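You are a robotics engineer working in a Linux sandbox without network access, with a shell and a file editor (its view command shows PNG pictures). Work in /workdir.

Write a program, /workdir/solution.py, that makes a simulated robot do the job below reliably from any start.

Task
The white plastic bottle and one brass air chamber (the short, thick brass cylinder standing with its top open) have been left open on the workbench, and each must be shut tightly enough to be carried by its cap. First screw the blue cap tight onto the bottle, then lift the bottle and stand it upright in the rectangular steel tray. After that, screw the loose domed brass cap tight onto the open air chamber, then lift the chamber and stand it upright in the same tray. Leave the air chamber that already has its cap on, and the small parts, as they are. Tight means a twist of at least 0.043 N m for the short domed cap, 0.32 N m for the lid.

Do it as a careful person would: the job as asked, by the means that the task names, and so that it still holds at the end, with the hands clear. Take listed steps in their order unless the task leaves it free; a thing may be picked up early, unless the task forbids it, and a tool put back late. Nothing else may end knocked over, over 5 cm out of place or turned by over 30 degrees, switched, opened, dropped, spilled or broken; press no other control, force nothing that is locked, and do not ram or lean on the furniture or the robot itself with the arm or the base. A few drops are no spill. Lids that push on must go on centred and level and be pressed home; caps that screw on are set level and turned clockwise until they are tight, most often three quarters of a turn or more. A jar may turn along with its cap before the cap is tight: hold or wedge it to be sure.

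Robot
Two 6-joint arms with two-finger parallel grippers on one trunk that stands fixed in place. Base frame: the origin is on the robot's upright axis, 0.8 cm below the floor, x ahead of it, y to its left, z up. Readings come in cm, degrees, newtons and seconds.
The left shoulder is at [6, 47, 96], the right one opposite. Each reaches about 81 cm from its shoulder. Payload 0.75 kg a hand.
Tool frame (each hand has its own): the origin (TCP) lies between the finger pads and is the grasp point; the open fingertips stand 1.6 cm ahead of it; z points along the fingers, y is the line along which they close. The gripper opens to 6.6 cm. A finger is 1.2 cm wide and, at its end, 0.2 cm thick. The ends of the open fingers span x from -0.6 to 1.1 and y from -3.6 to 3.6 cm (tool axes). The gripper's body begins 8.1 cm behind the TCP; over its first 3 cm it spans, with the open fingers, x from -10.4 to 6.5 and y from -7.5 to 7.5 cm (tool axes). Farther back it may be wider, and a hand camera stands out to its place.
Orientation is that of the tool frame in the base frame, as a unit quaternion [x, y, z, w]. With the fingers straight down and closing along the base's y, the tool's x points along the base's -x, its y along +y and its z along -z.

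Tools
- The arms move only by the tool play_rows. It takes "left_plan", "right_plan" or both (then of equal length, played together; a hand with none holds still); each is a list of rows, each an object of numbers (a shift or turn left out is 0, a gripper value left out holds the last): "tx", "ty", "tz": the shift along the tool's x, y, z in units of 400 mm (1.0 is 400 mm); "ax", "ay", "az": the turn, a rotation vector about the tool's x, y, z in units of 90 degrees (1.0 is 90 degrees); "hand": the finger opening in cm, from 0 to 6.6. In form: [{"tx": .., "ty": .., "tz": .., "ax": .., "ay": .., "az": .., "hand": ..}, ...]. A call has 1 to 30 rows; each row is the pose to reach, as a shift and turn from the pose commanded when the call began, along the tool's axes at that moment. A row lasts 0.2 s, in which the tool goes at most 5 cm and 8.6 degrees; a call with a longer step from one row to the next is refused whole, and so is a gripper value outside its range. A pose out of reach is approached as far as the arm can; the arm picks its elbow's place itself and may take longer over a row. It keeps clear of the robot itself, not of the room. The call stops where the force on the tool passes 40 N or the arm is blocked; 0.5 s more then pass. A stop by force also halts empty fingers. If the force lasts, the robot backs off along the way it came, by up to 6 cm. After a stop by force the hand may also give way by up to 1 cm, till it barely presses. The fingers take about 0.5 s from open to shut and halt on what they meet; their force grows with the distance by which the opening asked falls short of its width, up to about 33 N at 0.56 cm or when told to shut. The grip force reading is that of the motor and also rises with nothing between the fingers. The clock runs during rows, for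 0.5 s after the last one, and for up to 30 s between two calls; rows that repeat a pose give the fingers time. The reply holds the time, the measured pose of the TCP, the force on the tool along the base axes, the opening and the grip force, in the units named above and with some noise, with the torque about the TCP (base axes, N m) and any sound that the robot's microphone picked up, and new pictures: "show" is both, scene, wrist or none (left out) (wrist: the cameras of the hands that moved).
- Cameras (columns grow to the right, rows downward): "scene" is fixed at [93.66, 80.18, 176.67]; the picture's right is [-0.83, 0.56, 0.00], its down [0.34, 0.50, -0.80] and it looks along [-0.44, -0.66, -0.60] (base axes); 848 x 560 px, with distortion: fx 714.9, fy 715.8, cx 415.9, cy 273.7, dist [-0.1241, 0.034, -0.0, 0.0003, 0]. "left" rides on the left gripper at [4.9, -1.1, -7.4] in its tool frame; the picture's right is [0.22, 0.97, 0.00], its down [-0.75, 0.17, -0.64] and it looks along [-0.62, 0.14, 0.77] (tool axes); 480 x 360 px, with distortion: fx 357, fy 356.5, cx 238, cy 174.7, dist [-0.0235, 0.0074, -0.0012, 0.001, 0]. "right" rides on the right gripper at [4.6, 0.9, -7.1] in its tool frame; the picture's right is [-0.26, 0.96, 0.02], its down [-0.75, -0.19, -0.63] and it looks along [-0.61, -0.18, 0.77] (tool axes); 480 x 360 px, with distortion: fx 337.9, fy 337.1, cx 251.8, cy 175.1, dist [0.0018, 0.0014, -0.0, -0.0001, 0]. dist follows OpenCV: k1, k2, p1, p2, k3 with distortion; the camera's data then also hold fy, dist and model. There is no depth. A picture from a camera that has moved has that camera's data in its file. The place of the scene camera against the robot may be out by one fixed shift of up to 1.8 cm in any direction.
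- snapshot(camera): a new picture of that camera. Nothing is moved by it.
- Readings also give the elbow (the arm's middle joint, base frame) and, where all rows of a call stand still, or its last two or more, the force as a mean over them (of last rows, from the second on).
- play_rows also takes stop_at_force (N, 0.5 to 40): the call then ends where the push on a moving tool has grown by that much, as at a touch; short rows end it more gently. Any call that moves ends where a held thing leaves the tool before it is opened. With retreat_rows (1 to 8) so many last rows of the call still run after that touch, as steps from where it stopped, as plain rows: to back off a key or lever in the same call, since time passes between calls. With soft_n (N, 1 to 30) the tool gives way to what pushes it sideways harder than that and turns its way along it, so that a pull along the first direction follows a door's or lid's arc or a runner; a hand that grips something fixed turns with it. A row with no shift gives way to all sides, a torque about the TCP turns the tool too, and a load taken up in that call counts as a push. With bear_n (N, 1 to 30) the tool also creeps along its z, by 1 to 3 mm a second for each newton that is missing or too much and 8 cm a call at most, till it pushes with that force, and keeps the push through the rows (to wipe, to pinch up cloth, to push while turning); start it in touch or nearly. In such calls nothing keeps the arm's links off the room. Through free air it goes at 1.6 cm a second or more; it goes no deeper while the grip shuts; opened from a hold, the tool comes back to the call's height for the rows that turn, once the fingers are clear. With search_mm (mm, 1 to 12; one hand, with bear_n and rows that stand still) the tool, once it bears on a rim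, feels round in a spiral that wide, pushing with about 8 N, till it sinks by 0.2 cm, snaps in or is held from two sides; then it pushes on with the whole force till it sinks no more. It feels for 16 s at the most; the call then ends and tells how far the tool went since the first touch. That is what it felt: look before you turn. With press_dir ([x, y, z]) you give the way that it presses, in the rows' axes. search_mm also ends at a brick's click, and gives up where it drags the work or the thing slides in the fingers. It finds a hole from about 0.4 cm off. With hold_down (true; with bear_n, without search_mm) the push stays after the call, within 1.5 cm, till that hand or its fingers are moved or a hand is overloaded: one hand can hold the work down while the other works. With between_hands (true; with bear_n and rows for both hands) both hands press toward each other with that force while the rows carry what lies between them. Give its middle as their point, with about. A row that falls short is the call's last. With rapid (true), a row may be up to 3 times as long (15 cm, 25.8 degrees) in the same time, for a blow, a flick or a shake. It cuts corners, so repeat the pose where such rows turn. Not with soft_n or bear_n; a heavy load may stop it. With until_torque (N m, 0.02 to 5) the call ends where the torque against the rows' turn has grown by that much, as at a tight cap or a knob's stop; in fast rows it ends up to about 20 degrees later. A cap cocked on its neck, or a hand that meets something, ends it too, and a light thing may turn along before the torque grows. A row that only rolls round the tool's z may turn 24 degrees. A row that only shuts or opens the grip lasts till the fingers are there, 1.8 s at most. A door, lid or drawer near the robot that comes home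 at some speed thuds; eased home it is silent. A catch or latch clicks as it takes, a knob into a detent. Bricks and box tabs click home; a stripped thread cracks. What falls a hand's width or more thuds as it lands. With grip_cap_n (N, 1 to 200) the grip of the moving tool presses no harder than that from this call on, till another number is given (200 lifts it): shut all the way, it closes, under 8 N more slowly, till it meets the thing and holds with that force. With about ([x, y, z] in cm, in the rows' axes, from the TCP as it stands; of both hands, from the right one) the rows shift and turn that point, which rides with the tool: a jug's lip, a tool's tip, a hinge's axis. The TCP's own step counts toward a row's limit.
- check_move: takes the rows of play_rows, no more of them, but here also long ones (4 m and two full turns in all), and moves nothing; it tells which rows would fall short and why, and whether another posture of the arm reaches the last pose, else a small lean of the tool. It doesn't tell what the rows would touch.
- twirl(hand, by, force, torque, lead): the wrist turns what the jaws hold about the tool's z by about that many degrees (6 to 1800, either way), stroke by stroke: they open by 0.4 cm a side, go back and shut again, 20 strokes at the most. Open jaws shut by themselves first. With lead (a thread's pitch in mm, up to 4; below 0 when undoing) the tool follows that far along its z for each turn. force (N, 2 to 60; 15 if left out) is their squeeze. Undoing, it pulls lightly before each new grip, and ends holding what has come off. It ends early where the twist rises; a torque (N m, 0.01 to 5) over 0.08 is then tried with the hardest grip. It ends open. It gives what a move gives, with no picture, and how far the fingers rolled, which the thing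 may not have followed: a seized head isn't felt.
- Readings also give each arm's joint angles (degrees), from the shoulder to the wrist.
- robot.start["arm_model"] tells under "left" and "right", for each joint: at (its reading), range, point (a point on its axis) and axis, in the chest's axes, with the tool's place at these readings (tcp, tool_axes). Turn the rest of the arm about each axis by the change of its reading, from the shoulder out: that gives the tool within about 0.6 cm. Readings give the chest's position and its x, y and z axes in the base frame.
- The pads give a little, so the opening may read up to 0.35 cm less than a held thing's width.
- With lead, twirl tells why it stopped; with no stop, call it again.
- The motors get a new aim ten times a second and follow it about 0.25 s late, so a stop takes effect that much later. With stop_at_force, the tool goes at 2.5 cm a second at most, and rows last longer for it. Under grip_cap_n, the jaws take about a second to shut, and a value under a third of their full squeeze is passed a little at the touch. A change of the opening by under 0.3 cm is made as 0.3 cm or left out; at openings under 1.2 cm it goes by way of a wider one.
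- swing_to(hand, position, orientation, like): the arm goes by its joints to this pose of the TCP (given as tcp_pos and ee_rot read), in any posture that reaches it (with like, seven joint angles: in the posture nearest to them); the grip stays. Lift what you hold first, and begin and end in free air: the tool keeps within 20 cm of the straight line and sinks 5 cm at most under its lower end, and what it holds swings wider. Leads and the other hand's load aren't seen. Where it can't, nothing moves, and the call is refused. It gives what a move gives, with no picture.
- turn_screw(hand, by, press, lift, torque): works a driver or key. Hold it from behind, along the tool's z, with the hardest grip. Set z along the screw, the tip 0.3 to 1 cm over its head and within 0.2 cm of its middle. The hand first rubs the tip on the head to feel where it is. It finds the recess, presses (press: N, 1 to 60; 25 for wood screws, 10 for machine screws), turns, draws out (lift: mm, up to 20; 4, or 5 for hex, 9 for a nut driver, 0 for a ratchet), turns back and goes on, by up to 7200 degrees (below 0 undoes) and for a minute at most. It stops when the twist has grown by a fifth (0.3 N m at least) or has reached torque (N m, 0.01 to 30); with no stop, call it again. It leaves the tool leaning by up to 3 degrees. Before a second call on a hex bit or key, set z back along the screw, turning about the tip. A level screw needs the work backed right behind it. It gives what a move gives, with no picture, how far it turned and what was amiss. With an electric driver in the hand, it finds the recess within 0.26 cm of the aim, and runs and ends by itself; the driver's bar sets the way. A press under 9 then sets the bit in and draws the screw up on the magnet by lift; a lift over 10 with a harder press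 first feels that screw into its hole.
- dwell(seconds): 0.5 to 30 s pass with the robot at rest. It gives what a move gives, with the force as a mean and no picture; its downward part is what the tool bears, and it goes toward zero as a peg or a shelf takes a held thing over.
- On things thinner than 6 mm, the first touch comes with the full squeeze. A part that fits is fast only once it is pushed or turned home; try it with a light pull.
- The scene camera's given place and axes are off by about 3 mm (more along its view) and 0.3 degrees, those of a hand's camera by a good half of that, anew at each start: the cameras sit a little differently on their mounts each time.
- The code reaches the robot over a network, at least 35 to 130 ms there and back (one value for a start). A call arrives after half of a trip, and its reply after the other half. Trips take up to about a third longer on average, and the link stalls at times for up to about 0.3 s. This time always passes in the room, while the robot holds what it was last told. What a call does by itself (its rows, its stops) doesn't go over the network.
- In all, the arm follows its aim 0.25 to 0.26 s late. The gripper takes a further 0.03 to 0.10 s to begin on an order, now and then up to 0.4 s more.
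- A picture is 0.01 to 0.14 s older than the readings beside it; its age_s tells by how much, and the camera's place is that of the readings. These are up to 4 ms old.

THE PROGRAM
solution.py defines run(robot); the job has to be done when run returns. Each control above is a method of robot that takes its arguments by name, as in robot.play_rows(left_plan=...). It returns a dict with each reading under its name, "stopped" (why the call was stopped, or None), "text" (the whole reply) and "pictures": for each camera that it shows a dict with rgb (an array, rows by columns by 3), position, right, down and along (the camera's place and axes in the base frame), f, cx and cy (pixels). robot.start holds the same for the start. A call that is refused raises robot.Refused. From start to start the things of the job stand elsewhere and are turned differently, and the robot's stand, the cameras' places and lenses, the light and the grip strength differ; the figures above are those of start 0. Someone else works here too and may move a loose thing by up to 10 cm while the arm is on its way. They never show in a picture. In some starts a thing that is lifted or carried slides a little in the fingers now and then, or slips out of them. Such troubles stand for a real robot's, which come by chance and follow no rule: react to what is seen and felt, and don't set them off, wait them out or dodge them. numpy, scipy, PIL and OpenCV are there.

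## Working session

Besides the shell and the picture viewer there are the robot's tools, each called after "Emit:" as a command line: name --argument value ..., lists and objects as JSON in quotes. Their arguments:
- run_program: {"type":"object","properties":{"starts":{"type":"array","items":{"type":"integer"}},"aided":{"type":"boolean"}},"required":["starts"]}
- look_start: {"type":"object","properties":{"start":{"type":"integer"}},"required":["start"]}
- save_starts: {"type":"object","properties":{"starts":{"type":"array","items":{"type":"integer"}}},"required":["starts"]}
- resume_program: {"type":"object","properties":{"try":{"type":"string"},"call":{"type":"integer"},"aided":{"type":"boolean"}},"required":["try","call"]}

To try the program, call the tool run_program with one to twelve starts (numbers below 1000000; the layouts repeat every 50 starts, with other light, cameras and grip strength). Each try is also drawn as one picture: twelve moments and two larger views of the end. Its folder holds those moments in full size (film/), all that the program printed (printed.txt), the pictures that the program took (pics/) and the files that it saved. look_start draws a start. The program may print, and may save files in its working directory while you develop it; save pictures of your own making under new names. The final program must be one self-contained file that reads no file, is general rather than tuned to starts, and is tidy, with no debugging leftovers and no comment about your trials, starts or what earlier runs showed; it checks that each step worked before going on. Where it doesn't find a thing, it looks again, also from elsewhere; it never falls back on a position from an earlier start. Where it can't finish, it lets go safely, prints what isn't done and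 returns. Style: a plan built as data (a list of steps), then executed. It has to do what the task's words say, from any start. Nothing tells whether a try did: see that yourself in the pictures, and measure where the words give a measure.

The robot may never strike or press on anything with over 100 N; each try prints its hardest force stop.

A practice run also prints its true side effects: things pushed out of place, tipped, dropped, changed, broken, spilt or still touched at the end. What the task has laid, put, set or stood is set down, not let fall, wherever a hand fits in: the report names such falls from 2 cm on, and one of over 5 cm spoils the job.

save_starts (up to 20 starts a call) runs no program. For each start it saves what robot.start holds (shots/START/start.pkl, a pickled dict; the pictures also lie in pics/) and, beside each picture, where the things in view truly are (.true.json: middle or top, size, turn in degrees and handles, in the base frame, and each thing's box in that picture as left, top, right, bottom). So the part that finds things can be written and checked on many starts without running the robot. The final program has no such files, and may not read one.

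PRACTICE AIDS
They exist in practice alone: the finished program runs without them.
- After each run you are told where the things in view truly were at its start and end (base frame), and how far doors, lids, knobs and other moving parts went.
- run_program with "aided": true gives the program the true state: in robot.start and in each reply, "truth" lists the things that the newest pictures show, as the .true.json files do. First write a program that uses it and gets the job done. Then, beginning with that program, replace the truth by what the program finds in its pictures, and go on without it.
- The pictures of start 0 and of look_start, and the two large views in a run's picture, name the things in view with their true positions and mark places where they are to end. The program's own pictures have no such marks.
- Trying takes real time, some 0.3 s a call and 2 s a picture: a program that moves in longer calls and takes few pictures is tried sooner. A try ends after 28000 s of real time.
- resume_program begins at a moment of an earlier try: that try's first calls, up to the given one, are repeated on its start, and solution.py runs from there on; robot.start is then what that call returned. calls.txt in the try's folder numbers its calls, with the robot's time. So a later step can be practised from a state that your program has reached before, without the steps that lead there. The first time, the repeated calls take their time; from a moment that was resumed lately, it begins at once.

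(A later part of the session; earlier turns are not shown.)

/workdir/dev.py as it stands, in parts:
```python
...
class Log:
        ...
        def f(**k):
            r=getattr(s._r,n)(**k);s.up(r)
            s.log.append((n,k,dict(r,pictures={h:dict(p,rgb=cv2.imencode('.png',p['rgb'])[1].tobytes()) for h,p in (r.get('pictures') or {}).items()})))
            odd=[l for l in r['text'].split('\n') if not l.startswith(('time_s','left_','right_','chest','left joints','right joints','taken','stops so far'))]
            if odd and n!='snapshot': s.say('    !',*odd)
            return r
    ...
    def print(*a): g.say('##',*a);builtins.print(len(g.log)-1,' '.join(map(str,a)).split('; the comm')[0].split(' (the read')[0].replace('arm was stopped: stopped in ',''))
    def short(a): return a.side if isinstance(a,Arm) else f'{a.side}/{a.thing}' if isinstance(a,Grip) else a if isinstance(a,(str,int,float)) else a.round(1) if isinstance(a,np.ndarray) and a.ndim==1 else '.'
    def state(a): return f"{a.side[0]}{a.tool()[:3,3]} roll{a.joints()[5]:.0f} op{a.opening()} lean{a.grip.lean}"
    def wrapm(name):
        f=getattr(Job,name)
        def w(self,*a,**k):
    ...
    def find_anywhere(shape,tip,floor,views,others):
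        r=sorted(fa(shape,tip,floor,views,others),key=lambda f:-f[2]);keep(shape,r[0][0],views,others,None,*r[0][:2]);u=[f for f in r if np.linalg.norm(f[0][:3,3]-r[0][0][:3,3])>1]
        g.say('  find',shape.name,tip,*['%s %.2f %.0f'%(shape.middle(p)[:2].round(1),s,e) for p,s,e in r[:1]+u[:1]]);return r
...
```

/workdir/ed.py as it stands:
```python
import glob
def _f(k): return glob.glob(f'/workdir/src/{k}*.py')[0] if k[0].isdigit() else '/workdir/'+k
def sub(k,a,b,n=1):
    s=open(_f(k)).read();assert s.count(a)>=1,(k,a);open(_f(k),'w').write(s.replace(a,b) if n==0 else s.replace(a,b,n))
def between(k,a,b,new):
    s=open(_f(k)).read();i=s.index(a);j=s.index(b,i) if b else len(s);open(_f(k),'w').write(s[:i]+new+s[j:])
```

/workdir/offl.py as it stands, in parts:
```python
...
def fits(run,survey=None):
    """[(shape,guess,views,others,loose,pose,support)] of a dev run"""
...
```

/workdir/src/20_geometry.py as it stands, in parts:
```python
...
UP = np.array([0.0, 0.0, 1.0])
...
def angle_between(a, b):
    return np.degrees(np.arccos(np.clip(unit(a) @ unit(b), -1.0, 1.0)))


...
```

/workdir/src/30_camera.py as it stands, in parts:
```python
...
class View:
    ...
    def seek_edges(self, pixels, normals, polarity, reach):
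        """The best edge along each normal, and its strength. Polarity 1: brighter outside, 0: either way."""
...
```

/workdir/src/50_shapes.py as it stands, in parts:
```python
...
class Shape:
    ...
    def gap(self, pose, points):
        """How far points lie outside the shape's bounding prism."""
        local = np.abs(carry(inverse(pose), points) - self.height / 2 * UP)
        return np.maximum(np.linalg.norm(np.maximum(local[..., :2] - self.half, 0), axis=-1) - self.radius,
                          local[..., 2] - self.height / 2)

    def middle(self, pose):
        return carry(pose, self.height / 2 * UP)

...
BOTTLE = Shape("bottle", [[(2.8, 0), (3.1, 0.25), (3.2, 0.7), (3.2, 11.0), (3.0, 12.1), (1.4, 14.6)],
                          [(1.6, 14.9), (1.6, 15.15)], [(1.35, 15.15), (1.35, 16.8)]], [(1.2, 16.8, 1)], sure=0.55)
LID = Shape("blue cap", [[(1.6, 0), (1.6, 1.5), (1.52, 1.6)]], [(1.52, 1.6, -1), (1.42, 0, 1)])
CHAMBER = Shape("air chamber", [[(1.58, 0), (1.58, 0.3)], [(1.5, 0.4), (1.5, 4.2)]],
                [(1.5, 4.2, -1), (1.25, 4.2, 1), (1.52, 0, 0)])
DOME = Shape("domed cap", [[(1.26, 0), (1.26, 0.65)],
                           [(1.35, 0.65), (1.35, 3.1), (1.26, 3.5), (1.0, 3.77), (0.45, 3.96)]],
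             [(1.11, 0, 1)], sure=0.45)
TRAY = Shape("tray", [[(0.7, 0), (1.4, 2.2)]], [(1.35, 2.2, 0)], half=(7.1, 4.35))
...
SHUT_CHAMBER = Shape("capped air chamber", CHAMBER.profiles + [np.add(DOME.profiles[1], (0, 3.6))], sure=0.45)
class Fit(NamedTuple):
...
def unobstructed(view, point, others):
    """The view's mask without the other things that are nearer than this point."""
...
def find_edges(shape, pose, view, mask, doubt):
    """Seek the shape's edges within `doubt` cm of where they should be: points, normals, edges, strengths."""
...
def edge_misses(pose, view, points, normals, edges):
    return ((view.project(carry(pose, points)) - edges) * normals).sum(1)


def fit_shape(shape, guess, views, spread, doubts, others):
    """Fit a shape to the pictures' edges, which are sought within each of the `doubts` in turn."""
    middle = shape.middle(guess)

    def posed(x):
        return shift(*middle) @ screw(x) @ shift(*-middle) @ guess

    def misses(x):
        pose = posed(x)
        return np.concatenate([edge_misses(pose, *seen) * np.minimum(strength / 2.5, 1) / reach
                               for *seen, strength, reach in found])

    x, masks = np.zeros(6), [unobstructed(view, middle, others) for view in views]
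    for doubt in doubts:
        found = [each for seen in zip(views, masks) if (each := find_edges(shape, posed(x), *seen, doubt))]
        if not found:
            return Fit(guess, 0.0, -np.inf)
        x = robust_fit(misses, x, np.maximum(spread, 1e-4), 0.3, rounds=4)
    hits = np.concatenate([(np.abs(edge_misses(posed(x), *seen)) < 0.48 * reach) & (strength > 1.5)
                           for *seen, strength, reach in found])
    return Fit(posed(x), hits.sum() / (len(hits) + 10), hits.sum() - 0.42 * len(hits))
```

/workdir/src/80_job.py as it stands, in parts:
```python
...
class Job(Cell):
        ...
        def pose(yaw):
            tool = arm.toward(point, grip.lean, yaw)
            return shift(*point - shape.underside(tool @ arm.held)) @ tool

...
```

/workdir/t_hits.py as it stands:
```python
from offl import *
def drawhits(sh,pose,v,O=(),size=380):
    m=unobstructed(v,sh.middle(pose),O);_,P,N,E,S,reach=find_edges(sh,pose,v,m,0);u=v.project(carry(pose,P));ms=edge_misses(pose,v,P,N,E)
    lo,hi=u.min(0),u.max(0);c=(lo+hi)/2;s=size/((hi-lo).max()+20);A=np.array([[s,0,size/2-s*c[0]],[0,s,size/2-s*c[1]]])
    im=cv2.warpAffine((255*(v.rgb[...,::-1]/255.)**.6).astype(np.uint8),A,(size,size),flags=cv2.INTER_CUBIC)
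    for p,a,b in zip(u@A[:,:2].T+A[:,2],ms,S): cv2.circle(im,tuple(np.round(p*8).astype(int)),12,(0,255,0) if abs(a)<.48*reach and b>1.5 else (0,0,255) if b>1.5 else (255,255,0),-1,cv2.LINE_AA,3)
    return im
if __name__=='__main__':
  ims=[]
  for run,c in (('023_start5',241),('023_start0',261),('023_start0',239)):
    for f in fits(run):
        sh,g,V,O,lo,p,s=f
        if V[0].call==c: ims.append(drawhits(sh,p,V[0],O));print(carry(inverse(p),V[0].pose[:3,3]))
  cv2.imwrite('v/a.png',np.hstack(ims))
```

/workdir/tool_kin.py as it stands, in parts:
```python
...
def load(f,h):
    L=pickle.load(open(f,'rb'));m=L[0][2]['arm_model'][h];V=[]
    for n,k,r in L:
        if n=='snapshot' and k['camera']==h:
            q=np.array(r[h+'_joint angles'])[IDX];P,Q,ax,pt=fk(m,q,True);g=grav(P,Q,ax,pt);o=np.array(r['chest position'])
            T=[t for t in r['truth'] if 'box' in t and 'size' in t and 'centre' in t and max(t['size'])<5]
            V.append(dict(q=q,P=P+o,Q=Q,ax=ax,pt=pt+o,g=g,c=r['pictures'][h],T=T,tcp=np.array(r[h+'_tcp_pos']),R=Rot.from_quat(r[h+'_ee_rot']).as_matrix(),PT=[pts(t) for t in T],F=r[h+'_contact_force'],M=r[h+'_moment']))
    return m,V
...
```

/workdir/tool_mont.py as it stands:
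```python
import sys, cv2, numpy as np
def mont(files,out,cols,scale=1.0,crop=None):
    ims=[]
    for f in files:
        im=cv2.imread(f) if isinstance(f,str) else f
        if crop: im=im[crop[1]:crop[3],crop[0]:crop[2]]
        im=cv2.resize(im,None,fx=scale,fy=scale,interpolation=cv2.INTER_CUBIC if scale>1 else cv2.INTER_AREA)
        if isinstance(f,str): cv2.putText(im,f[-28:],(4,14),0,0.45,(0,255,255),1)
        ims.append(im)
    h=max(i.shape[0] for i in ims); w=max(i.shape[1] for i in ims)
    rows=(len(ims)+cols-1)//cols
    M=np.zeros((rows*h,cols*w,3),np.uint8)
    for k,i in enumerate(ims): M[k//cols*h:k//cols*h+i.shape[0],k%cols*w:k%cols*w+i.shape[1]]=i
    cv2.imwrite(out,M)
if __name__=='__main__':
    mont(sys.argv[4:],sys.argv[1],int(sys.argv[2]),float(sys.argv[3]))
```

Emit:
run_program --starts '[11,13,15,16,18,19]' --aided true

```text
start 11: the program ran to its end; ended at 499 s after 292 calls; force stops 0; side effects: none; picture: runs/025_start11/film.png
truly, at the start (base frame, cm): bottle of cleaning concentrate middle [29.2, 7.0, 96.1], turned -99.0 degrees; parts tray top [36.5, -27.3, 88.1], turned -80.0 degrees; air chamber middle [46.7, 19.6, 89.8], turned -76.0 degrees; lid middle [38.6, 14.1, 88.5], turned -91.0 degrees; steel parts tray middle [36.5, -27.3, 88.8], turned -80.0 degrees; short domed cap middle [41.9, 29.0, 89.7], turned -91.0 degrees; knurled ring nut middle [56.7, -3.0, 88.1], turned -50.0 degrees; threaded pipe nipple middle [55.4, 13.5, 88.3], turned -78.0 degrees; threaded pipe nipple middle [55.9, 12.3, 88.3], turned -78.0 degrees; threaded pipe nipple middle [56.5, 11.2, 88.3], turned -78.0 degrees; threaded pipe nipple middle [56.8, 9.8, 88.3], turned -82.0 degrees; threaded pipe nipple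 middle [56.8, 8.4, 88.3], turned -82.0 degrees; threaded pipe nipple middle [57.4, 7.2, 88.3], turned -80.0 degrees; threaded pipe nipple middle [57.7, 4.7, 88.3], turned -80.0 degrees; threaded pipe nipple middle [57.5, 5.9, 88.3], turned -81.0 degrees; threaded pipe nipple middle [58.4, 3.5, 88.3], turned -81.0 degrees
truly, at the end (base frame, cm): bottle of cleaning concentrate middle [36.6, -23.5, 96.5], turned -128.0 degrees; parts tray top [36.5, -27.3, 88.1], turned -80.0 degrees; air chamber middle [35.8, -31.9, 90.2], turned 45.0 degrees; lid middle [36.6, -23.5, 104.5], turned 109.0 degrees; short domed cap middle [35.8, -31.9, 93.8], turned 172.0 degrees; steel parts tray middle [36.5, -27.3, 88.8], turned -80.0 degrees; clamp ram middle [59.7, -39.3, 104.7], slid to 0.0 (shut 0.0, open 3.2); hand pump middle [58.5, -49.3, 100.0], slid to -0.0 (shut 0.0, open 4.0); clamp lever middle [61.7, -37.1, 108.7], turned to 0.0 degrees (shut 0.0, open 90.0); sealing pad middle [59.7, -39.3, 98.0], slid to -0.0 (shut 0.0, open 1.3); parts scale tare button middle [33.1, 73.7, 89.6], slid to -0.0 (shut 0.0, open 0.2); vent button middle [57.6, -44.8, 90.9], slid to -0.0 (shut 0.0, open 0.4); lid of the wax tin middle [53.4, -58.2, 89.7], turned -91.0 degrees; tin of wax middle [53.4, -58.2, 88.8], turned -91.0 degrees
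truly, parts that move: parts scale tare button slides from 0 (shut) to 2 (open) mm: -0 at the start, -0 to -0 on the way, -0 at the end; clamp ram slides from 0 (shut) to 32 (open) mm: 0 at the start, 0 to 0 on the way, 0 at the end; clamp lever turns from 0 (shut) to 90 (open) degrees: 0 at the start, 0 to 0 on the way, 0 at the end; sealing pad slides from 0 (shut) to 13 (open) mm: -0 at the start, -0 to -0 on the way, -0 at the end; cleaner timer turns from 0 (shut) to 270 (open) degrees: 0 at the start, 0 to 0 on the way, 0 at the end; hand pump slides from 0 (shut) to 40 (open) mm: -0 at the start, -0 to -0 on the way, -0 at the end; vent button slides from 0 (shut) to 4 (open) mm: -0 at the start, -0 to -0 on the way, -0 at the end; gauge needle turns from 0 (shut) to 275 (open) degrees: -0 at the start, -0 to -0 on the way, -0 at the end
128 capped bottle: tight at 0.49 N m
246 capped air chamber: tight at 0.16 N m

start 13: the program ran to its end; ended at 487 s after 282 calls; force stops 0; side effects: none; picture: runs/025_start13/film.png
truly, at the start (base frame, cm): bottle of cleaning concentrate middle [40.9, 6.5, 96.7], turned -159.0 degrees; parts tray top [44.3, -10.0, 88.7], turned 29.0 degrees; air chamber middle [47.6, 26.5, 90.4], turned -24.0 degrees; lid middle [39.2, 18.7, 89.1], turned -91.0 degrees; short domed cap middle [42.6, 33.6, 90.3], turned -91.0 degrees; hand pump middle [58.7, -44.8, 100.6], slid to -0.0 (shut 0.0, open 4.0); clamp ram middle [60.0, -34.8, 105.3], slid to 0.0 (shut 0.0, open 3.2); lid of the wax tin middle [53.5, -53.7, 90.3], turned -91.0 degrees; clamp lever middle [62.0, -32.6, 109.3], turned to 0.0 degrees (shut 0.0, open 90.0); tin of wax middle [53.5, -53.7, 89.4], turned -91.0 degrees; sealing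 pad middle [60.0, -34.8, 98.6], slid to -0.0 (shut 0.0, open 1.3); vent button middle [57.9, -40.3, 91.5], slid to -0.0 (shut 0.0, open 0.4); threaded pipe nipple middle [56.0, 18.1, 88.9], turned -78.0 degrees; threaded pipe nipple middle [56.5, 16.9, 88.9], turned -78.0 degrees; threaded pipe nipple middle [57.1, 15.7, 88.9], turned -78.0 degrees; gauge needle middle [65.6, -42.7, 98.6], turned to -0.0 degrees (shut 0.0, open 275.0)
truly, at the end (base frame, cm): bottle of cleaning concentrate middle [47.2, -8.1, 97.1], turned -170.0 degrees; parts tray top [44.4, -10.0, 88.7], turned 29.0 degrees; air chamber middle [41.5, -13.8, 90.8], turned 119.0 degrees; hand pump middle [58.7, -44.8, 100.6], slid to -0.0 (shut 0.0, open 4.0); clamp ram middle [60.0, -34.8, 105.3], slid to 0.0 (shut 0.0, open 3.2); short domed cap middle [41.5, -13.8, 94.4], turned -165.0 degrees; clamp lever middle [62.0, -32.6, 109.3], turned to 0.0 degrees (shut 0.0, open 90.0); lid of the wax tin middle [53.5, -53.7, 90.3], turned -91.0 degrees; sealing pad middle [60.0, -34.8, 98.6], slid to -0.0 (shut 0.0, open 1.3); tin of wax middle [53.5, -53.7, 89.4], turned -91.0 degrees; vent button middle [57.9, -40.3, 91.5], slid to -0.0 (shut 0.0, open 0.4); lid middle [47.2, -8.1, 105.1], turned 123.0 degrees
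truly, parts that move: hand pump slides from 0 (shut) to 40 (open) mm: -0 at the start, -0 to -0 on the way, -0 at the end; clamp ram slides from 0 (shut) to 32 (open) mm: 0 at the start, 0 to 0 on the way, 0 at the end; clamp lever turns from 0 (shut) to 90 (open) degrees: 0 at the start, 0 to 0 on the way, 0 at the end; sealing pad slides from 0 (shut) to 13 (open) mm: -0 at the start, -0 to -0 on the way, -0 at the end; vent button slides from 0 (shut) to 4 (open) mm: -0 at the start, -0 to -0 on the way, -0 at the end; gauge needle turns from 0 (shut) to 275 (open) degrees: -0 at the start, -0 to -0 on the way, -0 at the end; brass wire wheel turns from 0 (shut) to 360 (open) degrees: 0 at the start, 0 to 0 on the way, 0 at the end
124 capped bottle: tight at 0.61 N m
238 capped air chamber: tight at 0.24 N m

start 15: the program ran to its end; ended at 456 s after 267 calls; force stops 0; side effects: none; picture: runs/025_start15/film.png
truly, at the start (base frame, cm): bottle of cleaning concentrate middle [27.1, 8.2, 96.1], turned 96.0 degrees; parts tray top [40.1, -9.9, 88.1], turned 31.0 degrees; air chamber middle [41.7, 28.1, 89.8], turned 64.0 degrees; short domed cap middle [37.6, 36.1, 89.7], turned -86.0 degrees; lid middle [35.6, 21.0, 88.5], turned -86.0 degrees; threaded pipe nipple middle [52.4, 21.8, 88.4], turned -73.0 degrees; hand pump middle [60.7, -40.5, 100.1], slid to -0.0 (shut 0.0, open 4.0); threaded pipe nipple middle [52.9, 20.7, 88.4], turned -73.0 degrees; threaded pipe nipple middle [53.6, 19.6, 88.4], turned -73.0 degrees; threaded pipe nipple middle [56.4, 23.8, 88.4], turned -69.0 degrees; lid of the wax tin middle [56.3, -49.8, 89.7], turned -86.0 degrees; clamp ram middle [61.0, -30.5, 104.7], slid to 0.0 (shut 0.0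, open 3.2); threaded pipe nipple middle [54.0, 18.2, 88.4], turned -77.0 degrees; threaded pipe nipple middle [57.3, 22.5, 88.4], turned -77.0 degrees; threaded pipe nipple middle [54.2, 16.9, 88.4], turned -77.0 degrees; tin of wax middle [56.3, -49.8, 88.8], turned -86.0 degrees
truly, at the end (base frame, cm): bottle of cleaning concentrate middle [42.8, -7.6, 96.5], turned 73.0 degrees; parts tray top [40.1, -9.9, 88.1], turned 31.0 degrees; air chamber middle [37.0, -13.7, 90.2], turned -92.0 degrees; short domed cap middle [37.0, -13.7, 93.8], turned -101.0 degrees; lid middle [42.8, -7.6, 104.5], turned 112.0 degrees; hand pump middle [60.7, -40.5, 100.1], slid to -0.0 (shut 0.0, open 4.0); clamp ram middle [61.0, -30.5, 104.7], slid to 0.0 (shut 0.0, open 3.2); wire basket middle [52.3, 60.2, 92.4], turned -86.0 degrees; lid of the wax tin middle [56.3, -49.8, 89.7], turned -86.0 degrees; clamp lever middle [62.9, -28.1, 108.8], turned to 0.0 degrees (shut 0.0, open 90.0); sealing pad middle [61.0, -30.5, 98.0], slid to -0.0 (shut 0.0, open 1.3); tin of wax middle [56.3, -49.8, 88.8], turned -86.0 degrees
truly, parts that move: hand pump slides from 0 (shut) to 40 (open) mm: -0 at the start, -0 to -0 on the way, -0 at the end; clamp ram slides from 0 (shut) to 32 (open) mm: 0 at the start, 0 to 0 on the way, 0 at the end; clamp lever turns from 0 (shut) to 90 (open) degrees: 0 at the start, 0 to 0 on the way, 0 at the end; sealing pad slides from 0 (shut) to 13 (open) mm: -0 at the start, -0 to -0 on the way, -0 at the end; gauge needle turns from 0 (shut) to 275 (open) degrees: -0 at the start, -0 to -0 on the way, -0 at the end; vent button slides from 0 (shut) to 4 (open) mm: -0 at the start, -0 to -0 on the way, -0 at the end; brass wire wheel turns from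 0 (shut) to 360 (open) degrees: 0 at the start, 0 to 0 on the way, 0 at the end
98 capped bottle: tight at 0.63 N m
223 capped air chamber: tight at 0.21 N m

start 16: the program ran to its end; ended at 562 s after 319 calls; force stops 0; side effects: none; picture: runs/025_start16/film.png
truly, at the start (base frame, cm): bottle of cleaning concentrate middle [38.4, -6.2, 95.9], turned 149.0 degrees; parts tray top [41.4, -25.4, 87.9], turned 74.0 degrees; air chamber middle [52.1, 22.5, 89.6], turned 22.0 degrees; lid middle [41.9, 15.7, 88.3], turned -93.0 degrees; short domed cap middle [45.8, 30.5, 89.5], turned -93.0 degrees; steel parts tray middle [41.4, -25.4, 88.6], turned 74.0 degrees; threaded pipe nipple middle [58.6, 14.5, 88.1], turned -80.0 degrees; threaded pipe nipple middle [59.0, 13.2, 88.1], turned -80.0 degrees; threaded pipe nipple middle [59.6, 12.0, 88.1], turned -80.0 degrees; threaded pipe nipple middle [59.8, 10.6, 88.1], turned -84.0 degrees; threaded pipe nipple middle [59.8, 9.3, 88.1], turned -84.0 degrees; threaded pipe nipple middle [60.3, 8.1, 88.1], turned -83.0 degrees; threaded pipe nipple middle [60.4, 6.8, 88.1], turned -84.0 degrees; threaded pipe nipple middle [60.5, 5.5, 88.1], turned -83.0 degrees; threaded pipe nipple middle [62.9, 15.9, 88.1], turned -76.0 degrees; threaded pipe nipple middle [63.6, 14.5, 88.1], turned -84.0 degrees
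truly, at the end (base frame, cm): bottle of cleaning concentrate middle [43.2, -22.5, 96.3], turned 128.0 degrees; parts tray top [41.4, -25.4, 87.9], turned 74.0 degrees; air chamber middle [38.7, -28.9, 90.0], turned 145.0 degrees; short domed cap middle [38.7, -28.9, 93.6], turned 174.0 degrees; lid middle [43.2, -22.5, 104.2], turned 117.0 degrees; steel parts tray middle [41.4, -25.4, 88.6], turned 74.0 degrees; clamp ram middle [60.6, -38.5, 104.5], slid to 0.0 (shut 0.0, open 3.2); hand pump middle [59.0, -48.4, 99.8], slid to -0.0 (shut 0.0, open 4.0); clamp lever middle [62.7, -36.4, 108.5], turned to 0.0 degrees (shut 0.0, open 90.0); sealing pad middle [60.6, -38.5, 97.8], slid to -0.0 (shut 0.0, open 1.3); lid of the wax tin middle [53.5, -57.1, 89.5], turned -93.0 degrees; vent button middle [58.3, -43.9, 90.7], slid to -0.0 (shut 0.0, open 0.4); tin of wax middle [53.5, -57.1, 88.6], turned -93.0 degrees
truly, parts that move: clamp lever turns from 0 (shut) to 90 (open) degrees: 0 at the start, 0 to 0 on the way, 0 at the end; clamp ram slides from 0 (shut) to 32 (open) mm: 0 at the start, 0 to 0 on the way, 0 at the end; hand pump slides from 0 (shut) to 40 (open) mm: -0 at the start, -0 to -0 on the way, -0 at the end; sealing pad slides from 0 (shut) to 13 (open) mm: -0 at the start, -0 to -0 on the way, -0 at the end; vent button slides from 0 (shut) to 4 (open) mm: -0 at the start, -0 to -0 on the way, -0 at the end; gauge needle turns from 0 (shut) to 275 (open) degrees: -0 at the start, -0 to -0 on the way, -0 at the end; brass wire wheel turns from 0 (shut) to 360 (open) degrees: 0 at the start, 0 to 0 on the way, 0 at the end
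131 capped bottle: tight at 0.51 N m
274 capped air chamber: tight at 0.17 N m

start 18: the program ran to its end; ended at 523 s after 323 calls; force stops 0; side effects: none; picture: runs/025_start18/film.png
truly, at the start (base frame, cm): bottle of cleaning concentrate middle [43.6, -7.1, 96.1], turned 88.0 degrees; parts tray top [41.7, -24.5, 88.1], turned -177.0 degrees; air chamber middle [46.9, 11.5, 89.8], turned 52.0 degrees; lid middle [40.9, 8.1, 88.5], turned -94.0 degrees; steel parts tray middle [41.7, -24.5, 88.8], turned -177.0 degrees; short domed cap middle [45.1, 22.8, 89.7], turned -94.0 degrees; knurled ring nut middle [58.3, -9.7, 88.1], turned -77.0 degrees; threaded pipe nipple middle [57.7, 6.6, 88.3], turned -81.0 degrees; threaded pipe nipple middle [58.1, 5.4, 88.3], turned -81.0 degrees; threaded pipe nipple middle [58.6, 4.2, 88.3], turned -81.0 degrees; clamp lever middle [61.0, -44.3, 108.7], turned to 0.0 degrees (shut 0.0, open 90.0); threaded pipe nipple middle [58.8, 2.7, 88.3], turned -85.0 degrees; threaded pipe nipple middle [58.8, 1.4, 88.3], turned -85.0 degrees; short burner tube middle [62.2, -17.6, 88.4], turned 78.0 degrees; clamp ram middle [58.8, -46.4, 104.7], slid to 0.0 (shut 0.0, open 3.2); threaded pipe nipple middle [59.3, 0.2, 88.3], turned -84.0 degrees
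truly, at the end (base frame, cm): bottle of cleaning concentrate middle [45.4, -24.4, 96.5], turned 73.0 degrees; parts tray top [41.7, -24.5, 88.1], turned -177.0 degrees; air chamber middle [37.0, -23.2, 90.2], turned -142.0 degrees; lid middle [45.4, -24.4, 104.5], turned 111.0 degrees; short domed cap middle [37.0, -23.2, 93.8], turned -146.0 degrees; steel parts tray middle [41.7, -24.5, 88.8], turned -177.0 degrees; clamp ram middle [58.8, -46.4, 104.7], slid to 0.0 (shut 0.0, open 3.2); clamp lever middle [61.0, -44.3, 108.7], turned to 0.0 degrees (shut 0.0, open 90.0); hand pump middle [57.1, -56.3, 100.0], slid to -0.0 (shut 0.0, open 4.0); sealing pad middle [58.8, -46.4, 98.0], slid to -0.0 (shut 0.0, open 1.3); vent button middle [56.4, -51.7, 90.9], slid to -0.0 (shut 0.0, open 0.4)
truly, parts that move: clamp lever turns from 0 (shut) to 90 (open) degrees: 0 at the start, 0 to 0 on the way, 0 at the end; clamp ram slides from 0 (shut) to 32 (open) mm: 0 at the start, 0 to 0 on the way, 0 at the end; hand pump slides from 0 (shut) to 40 (open) mm: -0 at the start, -0 to -0 on the way, -0 at the end; sealing pad slides from 0 (shut) to 13 (open) mm: -0 at the start, -0 to -0 on the way, -0 at the end; vent button slides from 0 (shut) to 4 (open) mm: -0 at the start, -0 to -0 on the way, -0 at the end; cleaner timer turns from 0 (shut) to 270 (open) degrees: 0 at the start, 0 to 0 on the way, 0 at the end
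126 capped bottle: tight at 0.56 N m
277 capped air chamber: tight at 0.24 N m

start 19: the program ran to its end; ended at 522 s after 311 calls; force stops 0; side effects: none; picture: runs/025_start19/film.png
truly, at the start (base frame, cm): bottle of cleaning concentrate middle [37.0, 0.3, 96.0], turned 54.0 degrees; parts tray top [46.6, -23.6, 88.0], turned -65.0 degrees; air chamber middle [53.7, 24.0, 89.7], turned -68.0 degrees; lid middle [40.0, 10.8, 88.4], turned -96.0 degrees; short domed cap middle [44.6, 25.4, 89.6], turned -96.0 degrees; steel parts tray middle [46.6, -23.6, 88.7], turned -65.0 degrees; knurled ring nut middle [58.1, -6.3, 88.0], turned -126.0 degrees; threaded pipe nipple middle [58.2, -0.3, 88.2], turned -86.0 degrees; threaded pipe nipple middle [58.1, 1.0, 88.2], turned -86.0 degrees; threaded pipe nipple middle [56.7, 8.7, 88.2], turned -83.0 degrees; threaded pipe nipple middle [58.8, -1.5, 88.2], turned -86.0 degrees; threaded pipe nipple middle [57.6, 3.5, 88.2], turned -87.0 degrees; threaded pipe nipple middle [58.1, 2.3, 88.2], turned -86.0 degrees; threaded pipe nipple middle [57.1, 7.5, 88.2], turned -83.0 degrees; threaded pipe nipple middle [57.7, 4.9, 88.2], turned -87.0 degrees; threaded pipe nipple middle [57.5, 6.3, 88.2], turned -83.0 degrees
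truly, at the end (base frame, cm): bottle of cleaning concentrate middle [45.8, -20.4, 96.4], turned 19.0 degrees; air chamber middle [47.2, -28.6, 90.1], turned 86.0 degrees; lid middle [45.8, -20.4, 104.4], turned 87.0 degrees; short domed cap middle [47.2, -28.6, 93.7], turned -149.0 degrees; clamp ram middle [56.2, -44.3, 104.6], slid to 0.0 (shut 0.0, open 3.2); clamp lever middle [58.4, -42.3, 108.6], turned to 0.0 degrees (shut 0.0, open 90.0); hand pump middle [54.1, -54.1, 99.9], slid to -0.0 (shut 0.0, open 4.0); sealing pad middle [56.2, -44.3, 97.9], slid to -0.0 (shut 0.0, open 1.3); vent button middle [53.6, -49.5, 90.8], slid to -0.0 (shut 0.0, open 0.4); steel parts tray middle [46.6, -23.6, 88.7], turned -65.0 degrees; lid of the wax tin middle [48.1, -62.5, 89.6], turned -96.0 degrees; tin of wax middle [48.1, -62.5, 88.7], turned -96.0 degrees; gauge needle middle [61.1, -52.6, 97.9], turned to -0.0 degrees (shut 0.0, open 275.0)
truly, parts that move: clamp ram slides from 0 (shut) to 32 (open) mm: 0 at the start, 0 to 0 on the way, 0 at the end; clamp lever turns from 0 (shut) to 90 (open) degrees: 0 at the start, 0 to 0 on the way, 0 at the end; hand pump slides from 0 (shut) to 40 (open) mm: -0 at the start, -0 to -0 on the way, -0 at the end; sealing pad slides from 0 (shut) to 13 (open) mm: -0 at the start, -0 to -0 on the way, -0 at the end; vent button slides from 0 (shut) to 4 (open) mm: -0 at the start, -0 to -0 on the way, -0 at the end; cleaner timer turns from 0 (shut) to 270 (open) degrees: 0 at the start, 0 to 0 on the way, 0 at the end; gauge needle turns from 0 (shut) to 275 (open) degrees: -0 at the start, -0 to -0 on the way, -0 at the end
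129 capped bottle: tight at 0.60 N m
265 capped air chamber: tight at 0.18 N m
```

```bash
cd /workdir && export OMP_NUM_THREADS=1; rm -rf src_v2; cp -r src src_v2; cat > t_tw.py <<'E'
import sys,pickle,glob,numpy as np
for run in sorted(sum([glob.glob(f'runs/{a}*') for a in sys.argv[2:]],[])):
    try: L=pickle.load(open(run+'/log.pkl','rb'))
    except Exception: continue
    a,b,tq=('lid','bottle of cleaning concentrate',.32) if sys.argv[1]=='lid' else ('short domed cap','air chamber',.1)
    T={};out=[];on=False
    for i,(n,k,r) in enumerate(L):
        T.update({t['name']:t for t in r.get('truth') or []})
        st=k.get('until_torque')==tq and 'bear_n' not in k
        if st or on:
            nip=len(k.get('left_plan',[]))==1 and not st
            out.append(('S' if r['stopped'] else 's' if st else '' if nip else 'end')+'%d(%d %d)'%((T[b]['yaw']-T[a]['yaw'])%360,100*r['left_moment'][2],-100*r['right_moment'][2]))
            on=(st and r['stopped']) or nip
    print(run[9+5:],*out)
E
python t_tw.py dome 025 019; python t_tw.py lid 025
```

```text
10 S290(-13 -12) 290(6 2) 291(26 7) 291(39 24) end291(1 -6)
2
4 S5(-11 -3) 5(6 6) 6(15 11) 7(11 9) 8(13 12) 8(31 19) end8(6 -7)
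7 S208(-12 -7) 208(10 3) 208(14 12) 209(13 3) 209(28 19) 209(31 20) end209(7 3)
9 S198(-9 -5) 198(11 6) 199(17 8) 200(14 8) 201(14 7) 202(9 10) 202(24 16) 203(24 20) end203(4 2)
11 S231(-11 -3) 231(11 8) 232(11 13) 233(24 17) end232(2 4)
13 S284(-12 -1) 284(15 4) 284(28 16) 284(32 18) end285(6 2)
15 S8(-11 -5) 8(11 3) 9(9 1) 9(24 12) 9(26 20) end9(3 0)
16 S327(-11 0) 327(-3 2) 327(17 11) 328(13 10) 329(12 14) 330(15 13) 331(23 16) end331(6 5)
18 S3(-10 -2) 3(13 8) 3(16 10) 4(10 6) 5(21 14) 4(32 28) end4(4 -3)
19 S231(-10 -11) 231(14 10) 232(10 3) 232(11 3) 233(8 14) 234(13 6) 235(10 10) 235(27 27) end235(-1 6)
11 S119(-48 -34) 119(14 14) 120(46 35) 122(52 45) 124(54 46) end123(5 4)
13 S65(-68 -52) 65(7 0) 66(68 53) 68(67 56) end68(5 -1)
15 S318(-64 -55) 318(-3 -7) 319(69 56) 321(71 55) end321(5 4)
16 S11(-55 -47) 12(6 -1) 11(51 40) 11(61 51) end11(2 3)
18 S321(-65 -51) 321(-8 -11) 322(55 43) 322(69 56) end322(5 3)
19 S289(-65 -52) 289(0 3) 290(60 57) 292(71 51) end292(-1 -1)
```

```bash
cd /workdir && export OMP_NUM_THREADS=1; cat t_ev.py; python t_ev.py 025_start{11,13,15,16,18,19} 022_start{0,5} | cut -c1-200; for r in runs/025*; do echo ${r:14} $(grep " see " $r/trace.txt | sed 's/ \[.*//' | awk '$NF<0.62' | sed 's/ *see//' | tr '\n' ';'); done; grep -h " find " runs/025*/trace.txt | sed 's/\[[^]]*\]//g; s/=>.*//; s/^[0-9]* *find//; s/  */ /g' | sort | awk '{printf "%s;", $0} END {print ""}'
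```

```text
import sys,pickle,numpy as np
NM={'bottle of cleaning concentrate':'bottle','lid':'lid','air chamber':'chamber','short domed cap':'dome','steel parts tray':'tray'}
for run in sys.argv[1:]:
    L=pickle.load(open(f'runs/{run}/log.pkl','rb'));last={};R={};near={};o=[]
    for i,(n,k,r) in enumerate(L):
        R.update(r)
        for nm,(c,_) in last.items():
            near[nm]=min(near[nm],*[np.linalg.norm(np.array(R[h+'_tcp_pos'])-c) for h in('left','right')])
        for t in r.get('truth') or []:
            if t['name'] in NM:
                nm=NM[t['name']];c=np.array(t['centre'])
                if nm in last and np.linalg.norm(c-last[nm][0])>.5 and near[nm]>(9 if nm in('lid','bottle') and i>85 else 5.5): o.append((nm,last[nm][1],i,(c-last[nm][0]).round(1).tolist(),round(near[nm])))
                last[nm]=c,i;near[nm]=min(np.linalg.norm(np.array(R[h+'_tcp_pos'])-c) for h in('left','right'))
    if o: print(run,o)
11 264 capped air chamber 0.59;
13 226 capped air chamber 0.61;255 capped air chamber 0.60;257 capped air chamber 0.58;262 capped air chamber 0.60;
15
16
18 216 capped air chamber 0.57;296 capped air chamber 0.59;
19 283 capped air chamber 0.56;286 capped air chamber 0.60;
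 air chamber 0 0.81 287 0.36 -13 ; air chamber 0 0.82 281 0.43 8 ; air chamber 0 0.83 252 0.37 -23 ; air chamber 0 0.83 359 0.40 -3 ; air chamber 0 0.84 321 0.51 20 ; air chamber 0 0.86 308 0.37 -18 ; blue cap 0 0.83 178 0.43 9 ; blue cap 0 0.92 206 0.45 17 ; blue cap 0 0.92 259 0.45 14 ; blue cap 0 0.93 146 0.51 33 ; blue cap 0 0.93 237 0.55 40 ; blue cap 0 0.94 227 0.48 22 ; bottle 0 0.65 294 0.40 2 ; bottle 0 0.83 424 0.39 -9 ; bottle 0 0.84 499 0.38 -12 ; bottle 0 0.85 486 0.47 14 ; bottle 0 0.86 521 0.50 33 ; bottle 0 0.89 565 0.44 10 ; domed cap 0 0.65 49 0.55 35 ; domed cap 0 0.66 43 0.44 9 ; domed cap 0 0.66 75 0.56 40 ; domed cap 0 0.68 59 0.69 20 ; domed cap 0 0.69 60 0.67 18 ; domed cap 0 0.72 57 0.46 14 ; tray 0 0.63 379 0.51 43 ; tray 0 0.71 523 0.57 84 ; tray 0 0.73 642 0.56 153 ; tray 0 0.76 529 0.51 88 ; tray 0 0.77 581 0.51 43 ; tray 0 0.79 588 0.47 46 ;
```

```bash
cd /workdir && export OMP_NUM_THREADS=1; for r in runs/018* runs/019* runs/022* runs/025*; do [ -f $r/trace.txt ] && echo ${r:14} $(grep -m1 " find domed" $r/trace.txt | sed 's/=>.*//; s/^[0-9]* *find domed cap 0//'); done; cat > t_a.py <<'E'
from t_hits import *
ims=[]
for run in ('025_start15','025_start13','025_start11'):
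    sh,g,V,O,lo,p,s=fits(run,(52,'domed cap'))[0]
    row=[drawhits(sh,p,v,O,170) for v in V if find_edges(sh,p,v,unobstructed(v,sh.middle(p),O),0)][:7]
    print([v.call for v in V if find_edges(sh,p,v,unobstructed(v,sh.middle(p),O),0)])
    ims.append(np.hstack(row+[0*row[0]]*(7-len(row))))
cv2.imwrite('v/a.png',np.vstack(ims))
E
python t_a.py
```

```text
12 [36.5 26.6] 0.68 56 [67.6 -9.1] 0.54 37
14 [45.6 29.6] 0.67 58 [ 72.9 -10.9] 0.52 27
8 [42.2 23.5] 0.72 97 [ 59.4 -15.5] 0.41 2
10 [47. 22.9] 0.69 83 [ 69.2 -14.3] 0.45 10
2 [38.5 35. ] 0.72 53 [44.7 24.2] 0.50 27
4 [39. 21.7] 0.71 80 [ 73.7 -10.1] 0.59 39
7 [43. 23.1] 0.69 72 [ 73.9 -12.5] 0.60 33
9 [41.7 27.1] 0.72 82 [ 71.9 -11.6] 0.52 28
0 [44.7 29.4] 0.62 41 [50.8 18.8] 0.67 24
5 [38. 33.7] 0.67 48 [72.8 -1.2] 0.53 34
11 [41.8 28.7] 0.65 49 [73.2 -6.8] 0.55 35
13 [42.3 33.8] 0.72 57 [73.7 -1.4] 0.46 14
15 [37.4 36.1] 0.68 59 [41.5 27.9] 0.69 20
16 [45.5 30.1] 0.69 60 [51.6 21.7] 0.67 18
18 [45.4 22.7] 0.66 75 [69.6 7.4] 0.56 40
19 [44.5 25.4] 0.66 43 [ 72.9 -12. ] 0.44 9
[5, 8, 11, 14, 17, 23, 36]
[5, 11, 14, 17, 23, 36, 42]
[5, 11, 14, 17, 23]
```

View /workdir/v/a.png

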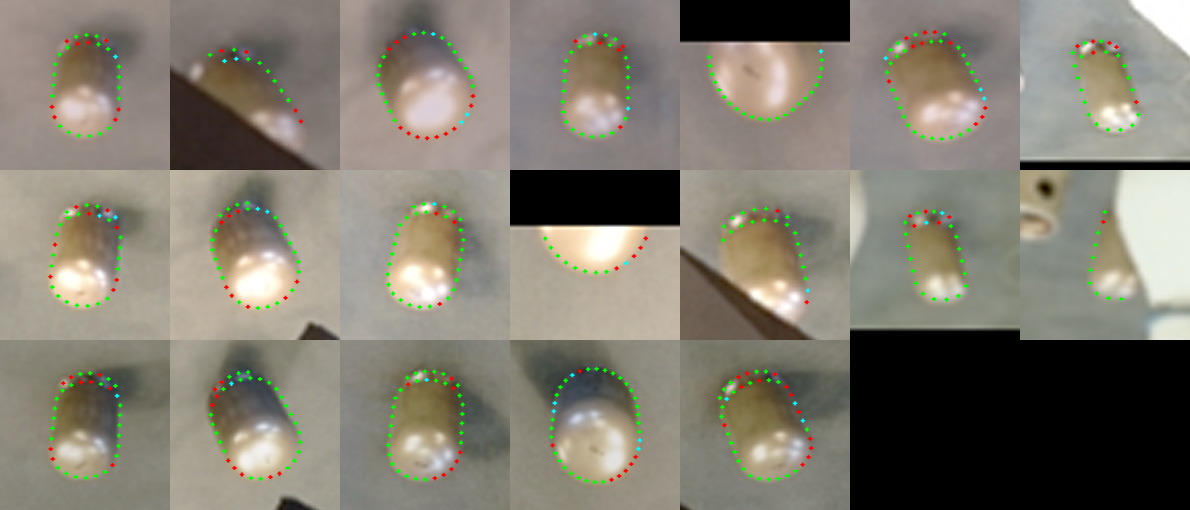

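```bash
cd /workdir && export OMP_NUM_THREADS=1 OPENBLAS_NUM_THREADS=1; python - <<'E'
from ed import *
between('50','    hits = np.concatenate(',None,'''    hits = np.concatenate([(np.abs(edge_misses(posed(x), *seen)) < 0.48 * reach) & (strength > 1.5)
                           for *seen, strength, reach in found])
    busy = np.concatenate([view.seek_edges(edges + 3 * reach * normals, normals, 0, reach)[1] > 2.0
                           for view, _, normals, edges, _, reach in found])
    return Fit(posed(x), hits.sum() / (len(hits) + 10), hits.sum() - 0.3 * (len(hits) + busy.sum()))


''')
E
cat > t_sv.py <<'E'
from offl import *
for a in sys.argv[1:]:
    run,c,names=a.split(':');out=[];lev=pickle.load(open(f'runs/{run}/state.pkl','rb'))[1]
    for n in names:
        F=[f for f in fits(run,(int(c),{'d':DOME,'l':LID,'c':CHAMBER,'C':SHUT_CHAMBER,'b':BOTTLE,'t':TRAY}[n].name)) if f[4] is None]
        sh,g,V,O,lo,p,s=F[0]
        R=sorted([f for tip in (0,90,180)[:len(F)] for f in find_anywhere(sh,tip,lambda p:lev,V,O)],key=lambda f:-f.evidence)
        R=[f for f in R if not any(o.gap(q,sh.middle(f.pose))<.5 for o,q in O if TRAY not in(sh,o))]
        U=[f for f in R if np.linalg.norm(sh.middle(f.pose)-sh.middle(R[0].pose))>3]
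        out.append(n+' '+' '.join('%s t%.0f %.2f %.0f'%(sh.middle(f.pose)[:2].round(),angle_between(f.pose[:3,2],UP),*f[1:]) for f in R[:1]+U[:1]))
    print(run[9:],*out,sep=' | ')
E
python t_sv.py 025_start11:52:dlcbt 022_start0:52:d 022_start5:52:d 019_start4:52:d 019_start7:52:d > /tmp/a & python t_sv.py 025_start18:52:dl 019_start2:246:dc 021_start2:115:d 024_start0:51:dlc; wait; cat /tmp/a
```

```text
18 | d [45. 23.] t0 0.66 88 [70.  7.] t0 0.57 27 | l [41.  8.] t0 0.92 270 [ 67. -44.] t0 0.44 12
2 | d [73. -1.] t90 0.53 22 [74.  2.] t90 0.53 21 | c [48. 24.] t0 0.81 304 [73. -1.] t90 0.54 36
2 | d [43. 13.] t90 0.74 139 [73. -1.] t90 0.55 21
0 | d [45. 29.] t180 0.68 98 [ 64. -39.] t180 0.55 33 | l [40. 16.] t180 0.56 48 [68. 22.] t90 0.52 32 | c [46. 18.] t90 0.66 146 [45. 29.] t0 0.46 47
11 | d [42. 29.] t0 0.65 57 [73. -7.] t0 0.55 28 | l [38. 14.] t0 0.93 241 [74. -9.] t0 0.54 17 | c [47. 19.] t0 0.86 338 [ 60. -40.] t0 0.36 -25 | b [29.  7.] t0 0.85 531 [ 71. -40.] t0 0.47 3 | t [ 36. -27.] t0 0.77 576 [60. 47.] t0 0.51 38
0 | d [45. 29.] t0 0.61 46 [69. 23.] t0 0.38 4
5 | d [38. 34.] t0 0.67 49 [73.  1.] t0 0.52 26
4 | d [39. 22.] t0 0.74 98 [ 74. -10.] t0 0.57 30
7 | d [43. 23.] t0 0.70 86 [ 74. -12.] t0 0.63 37
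```

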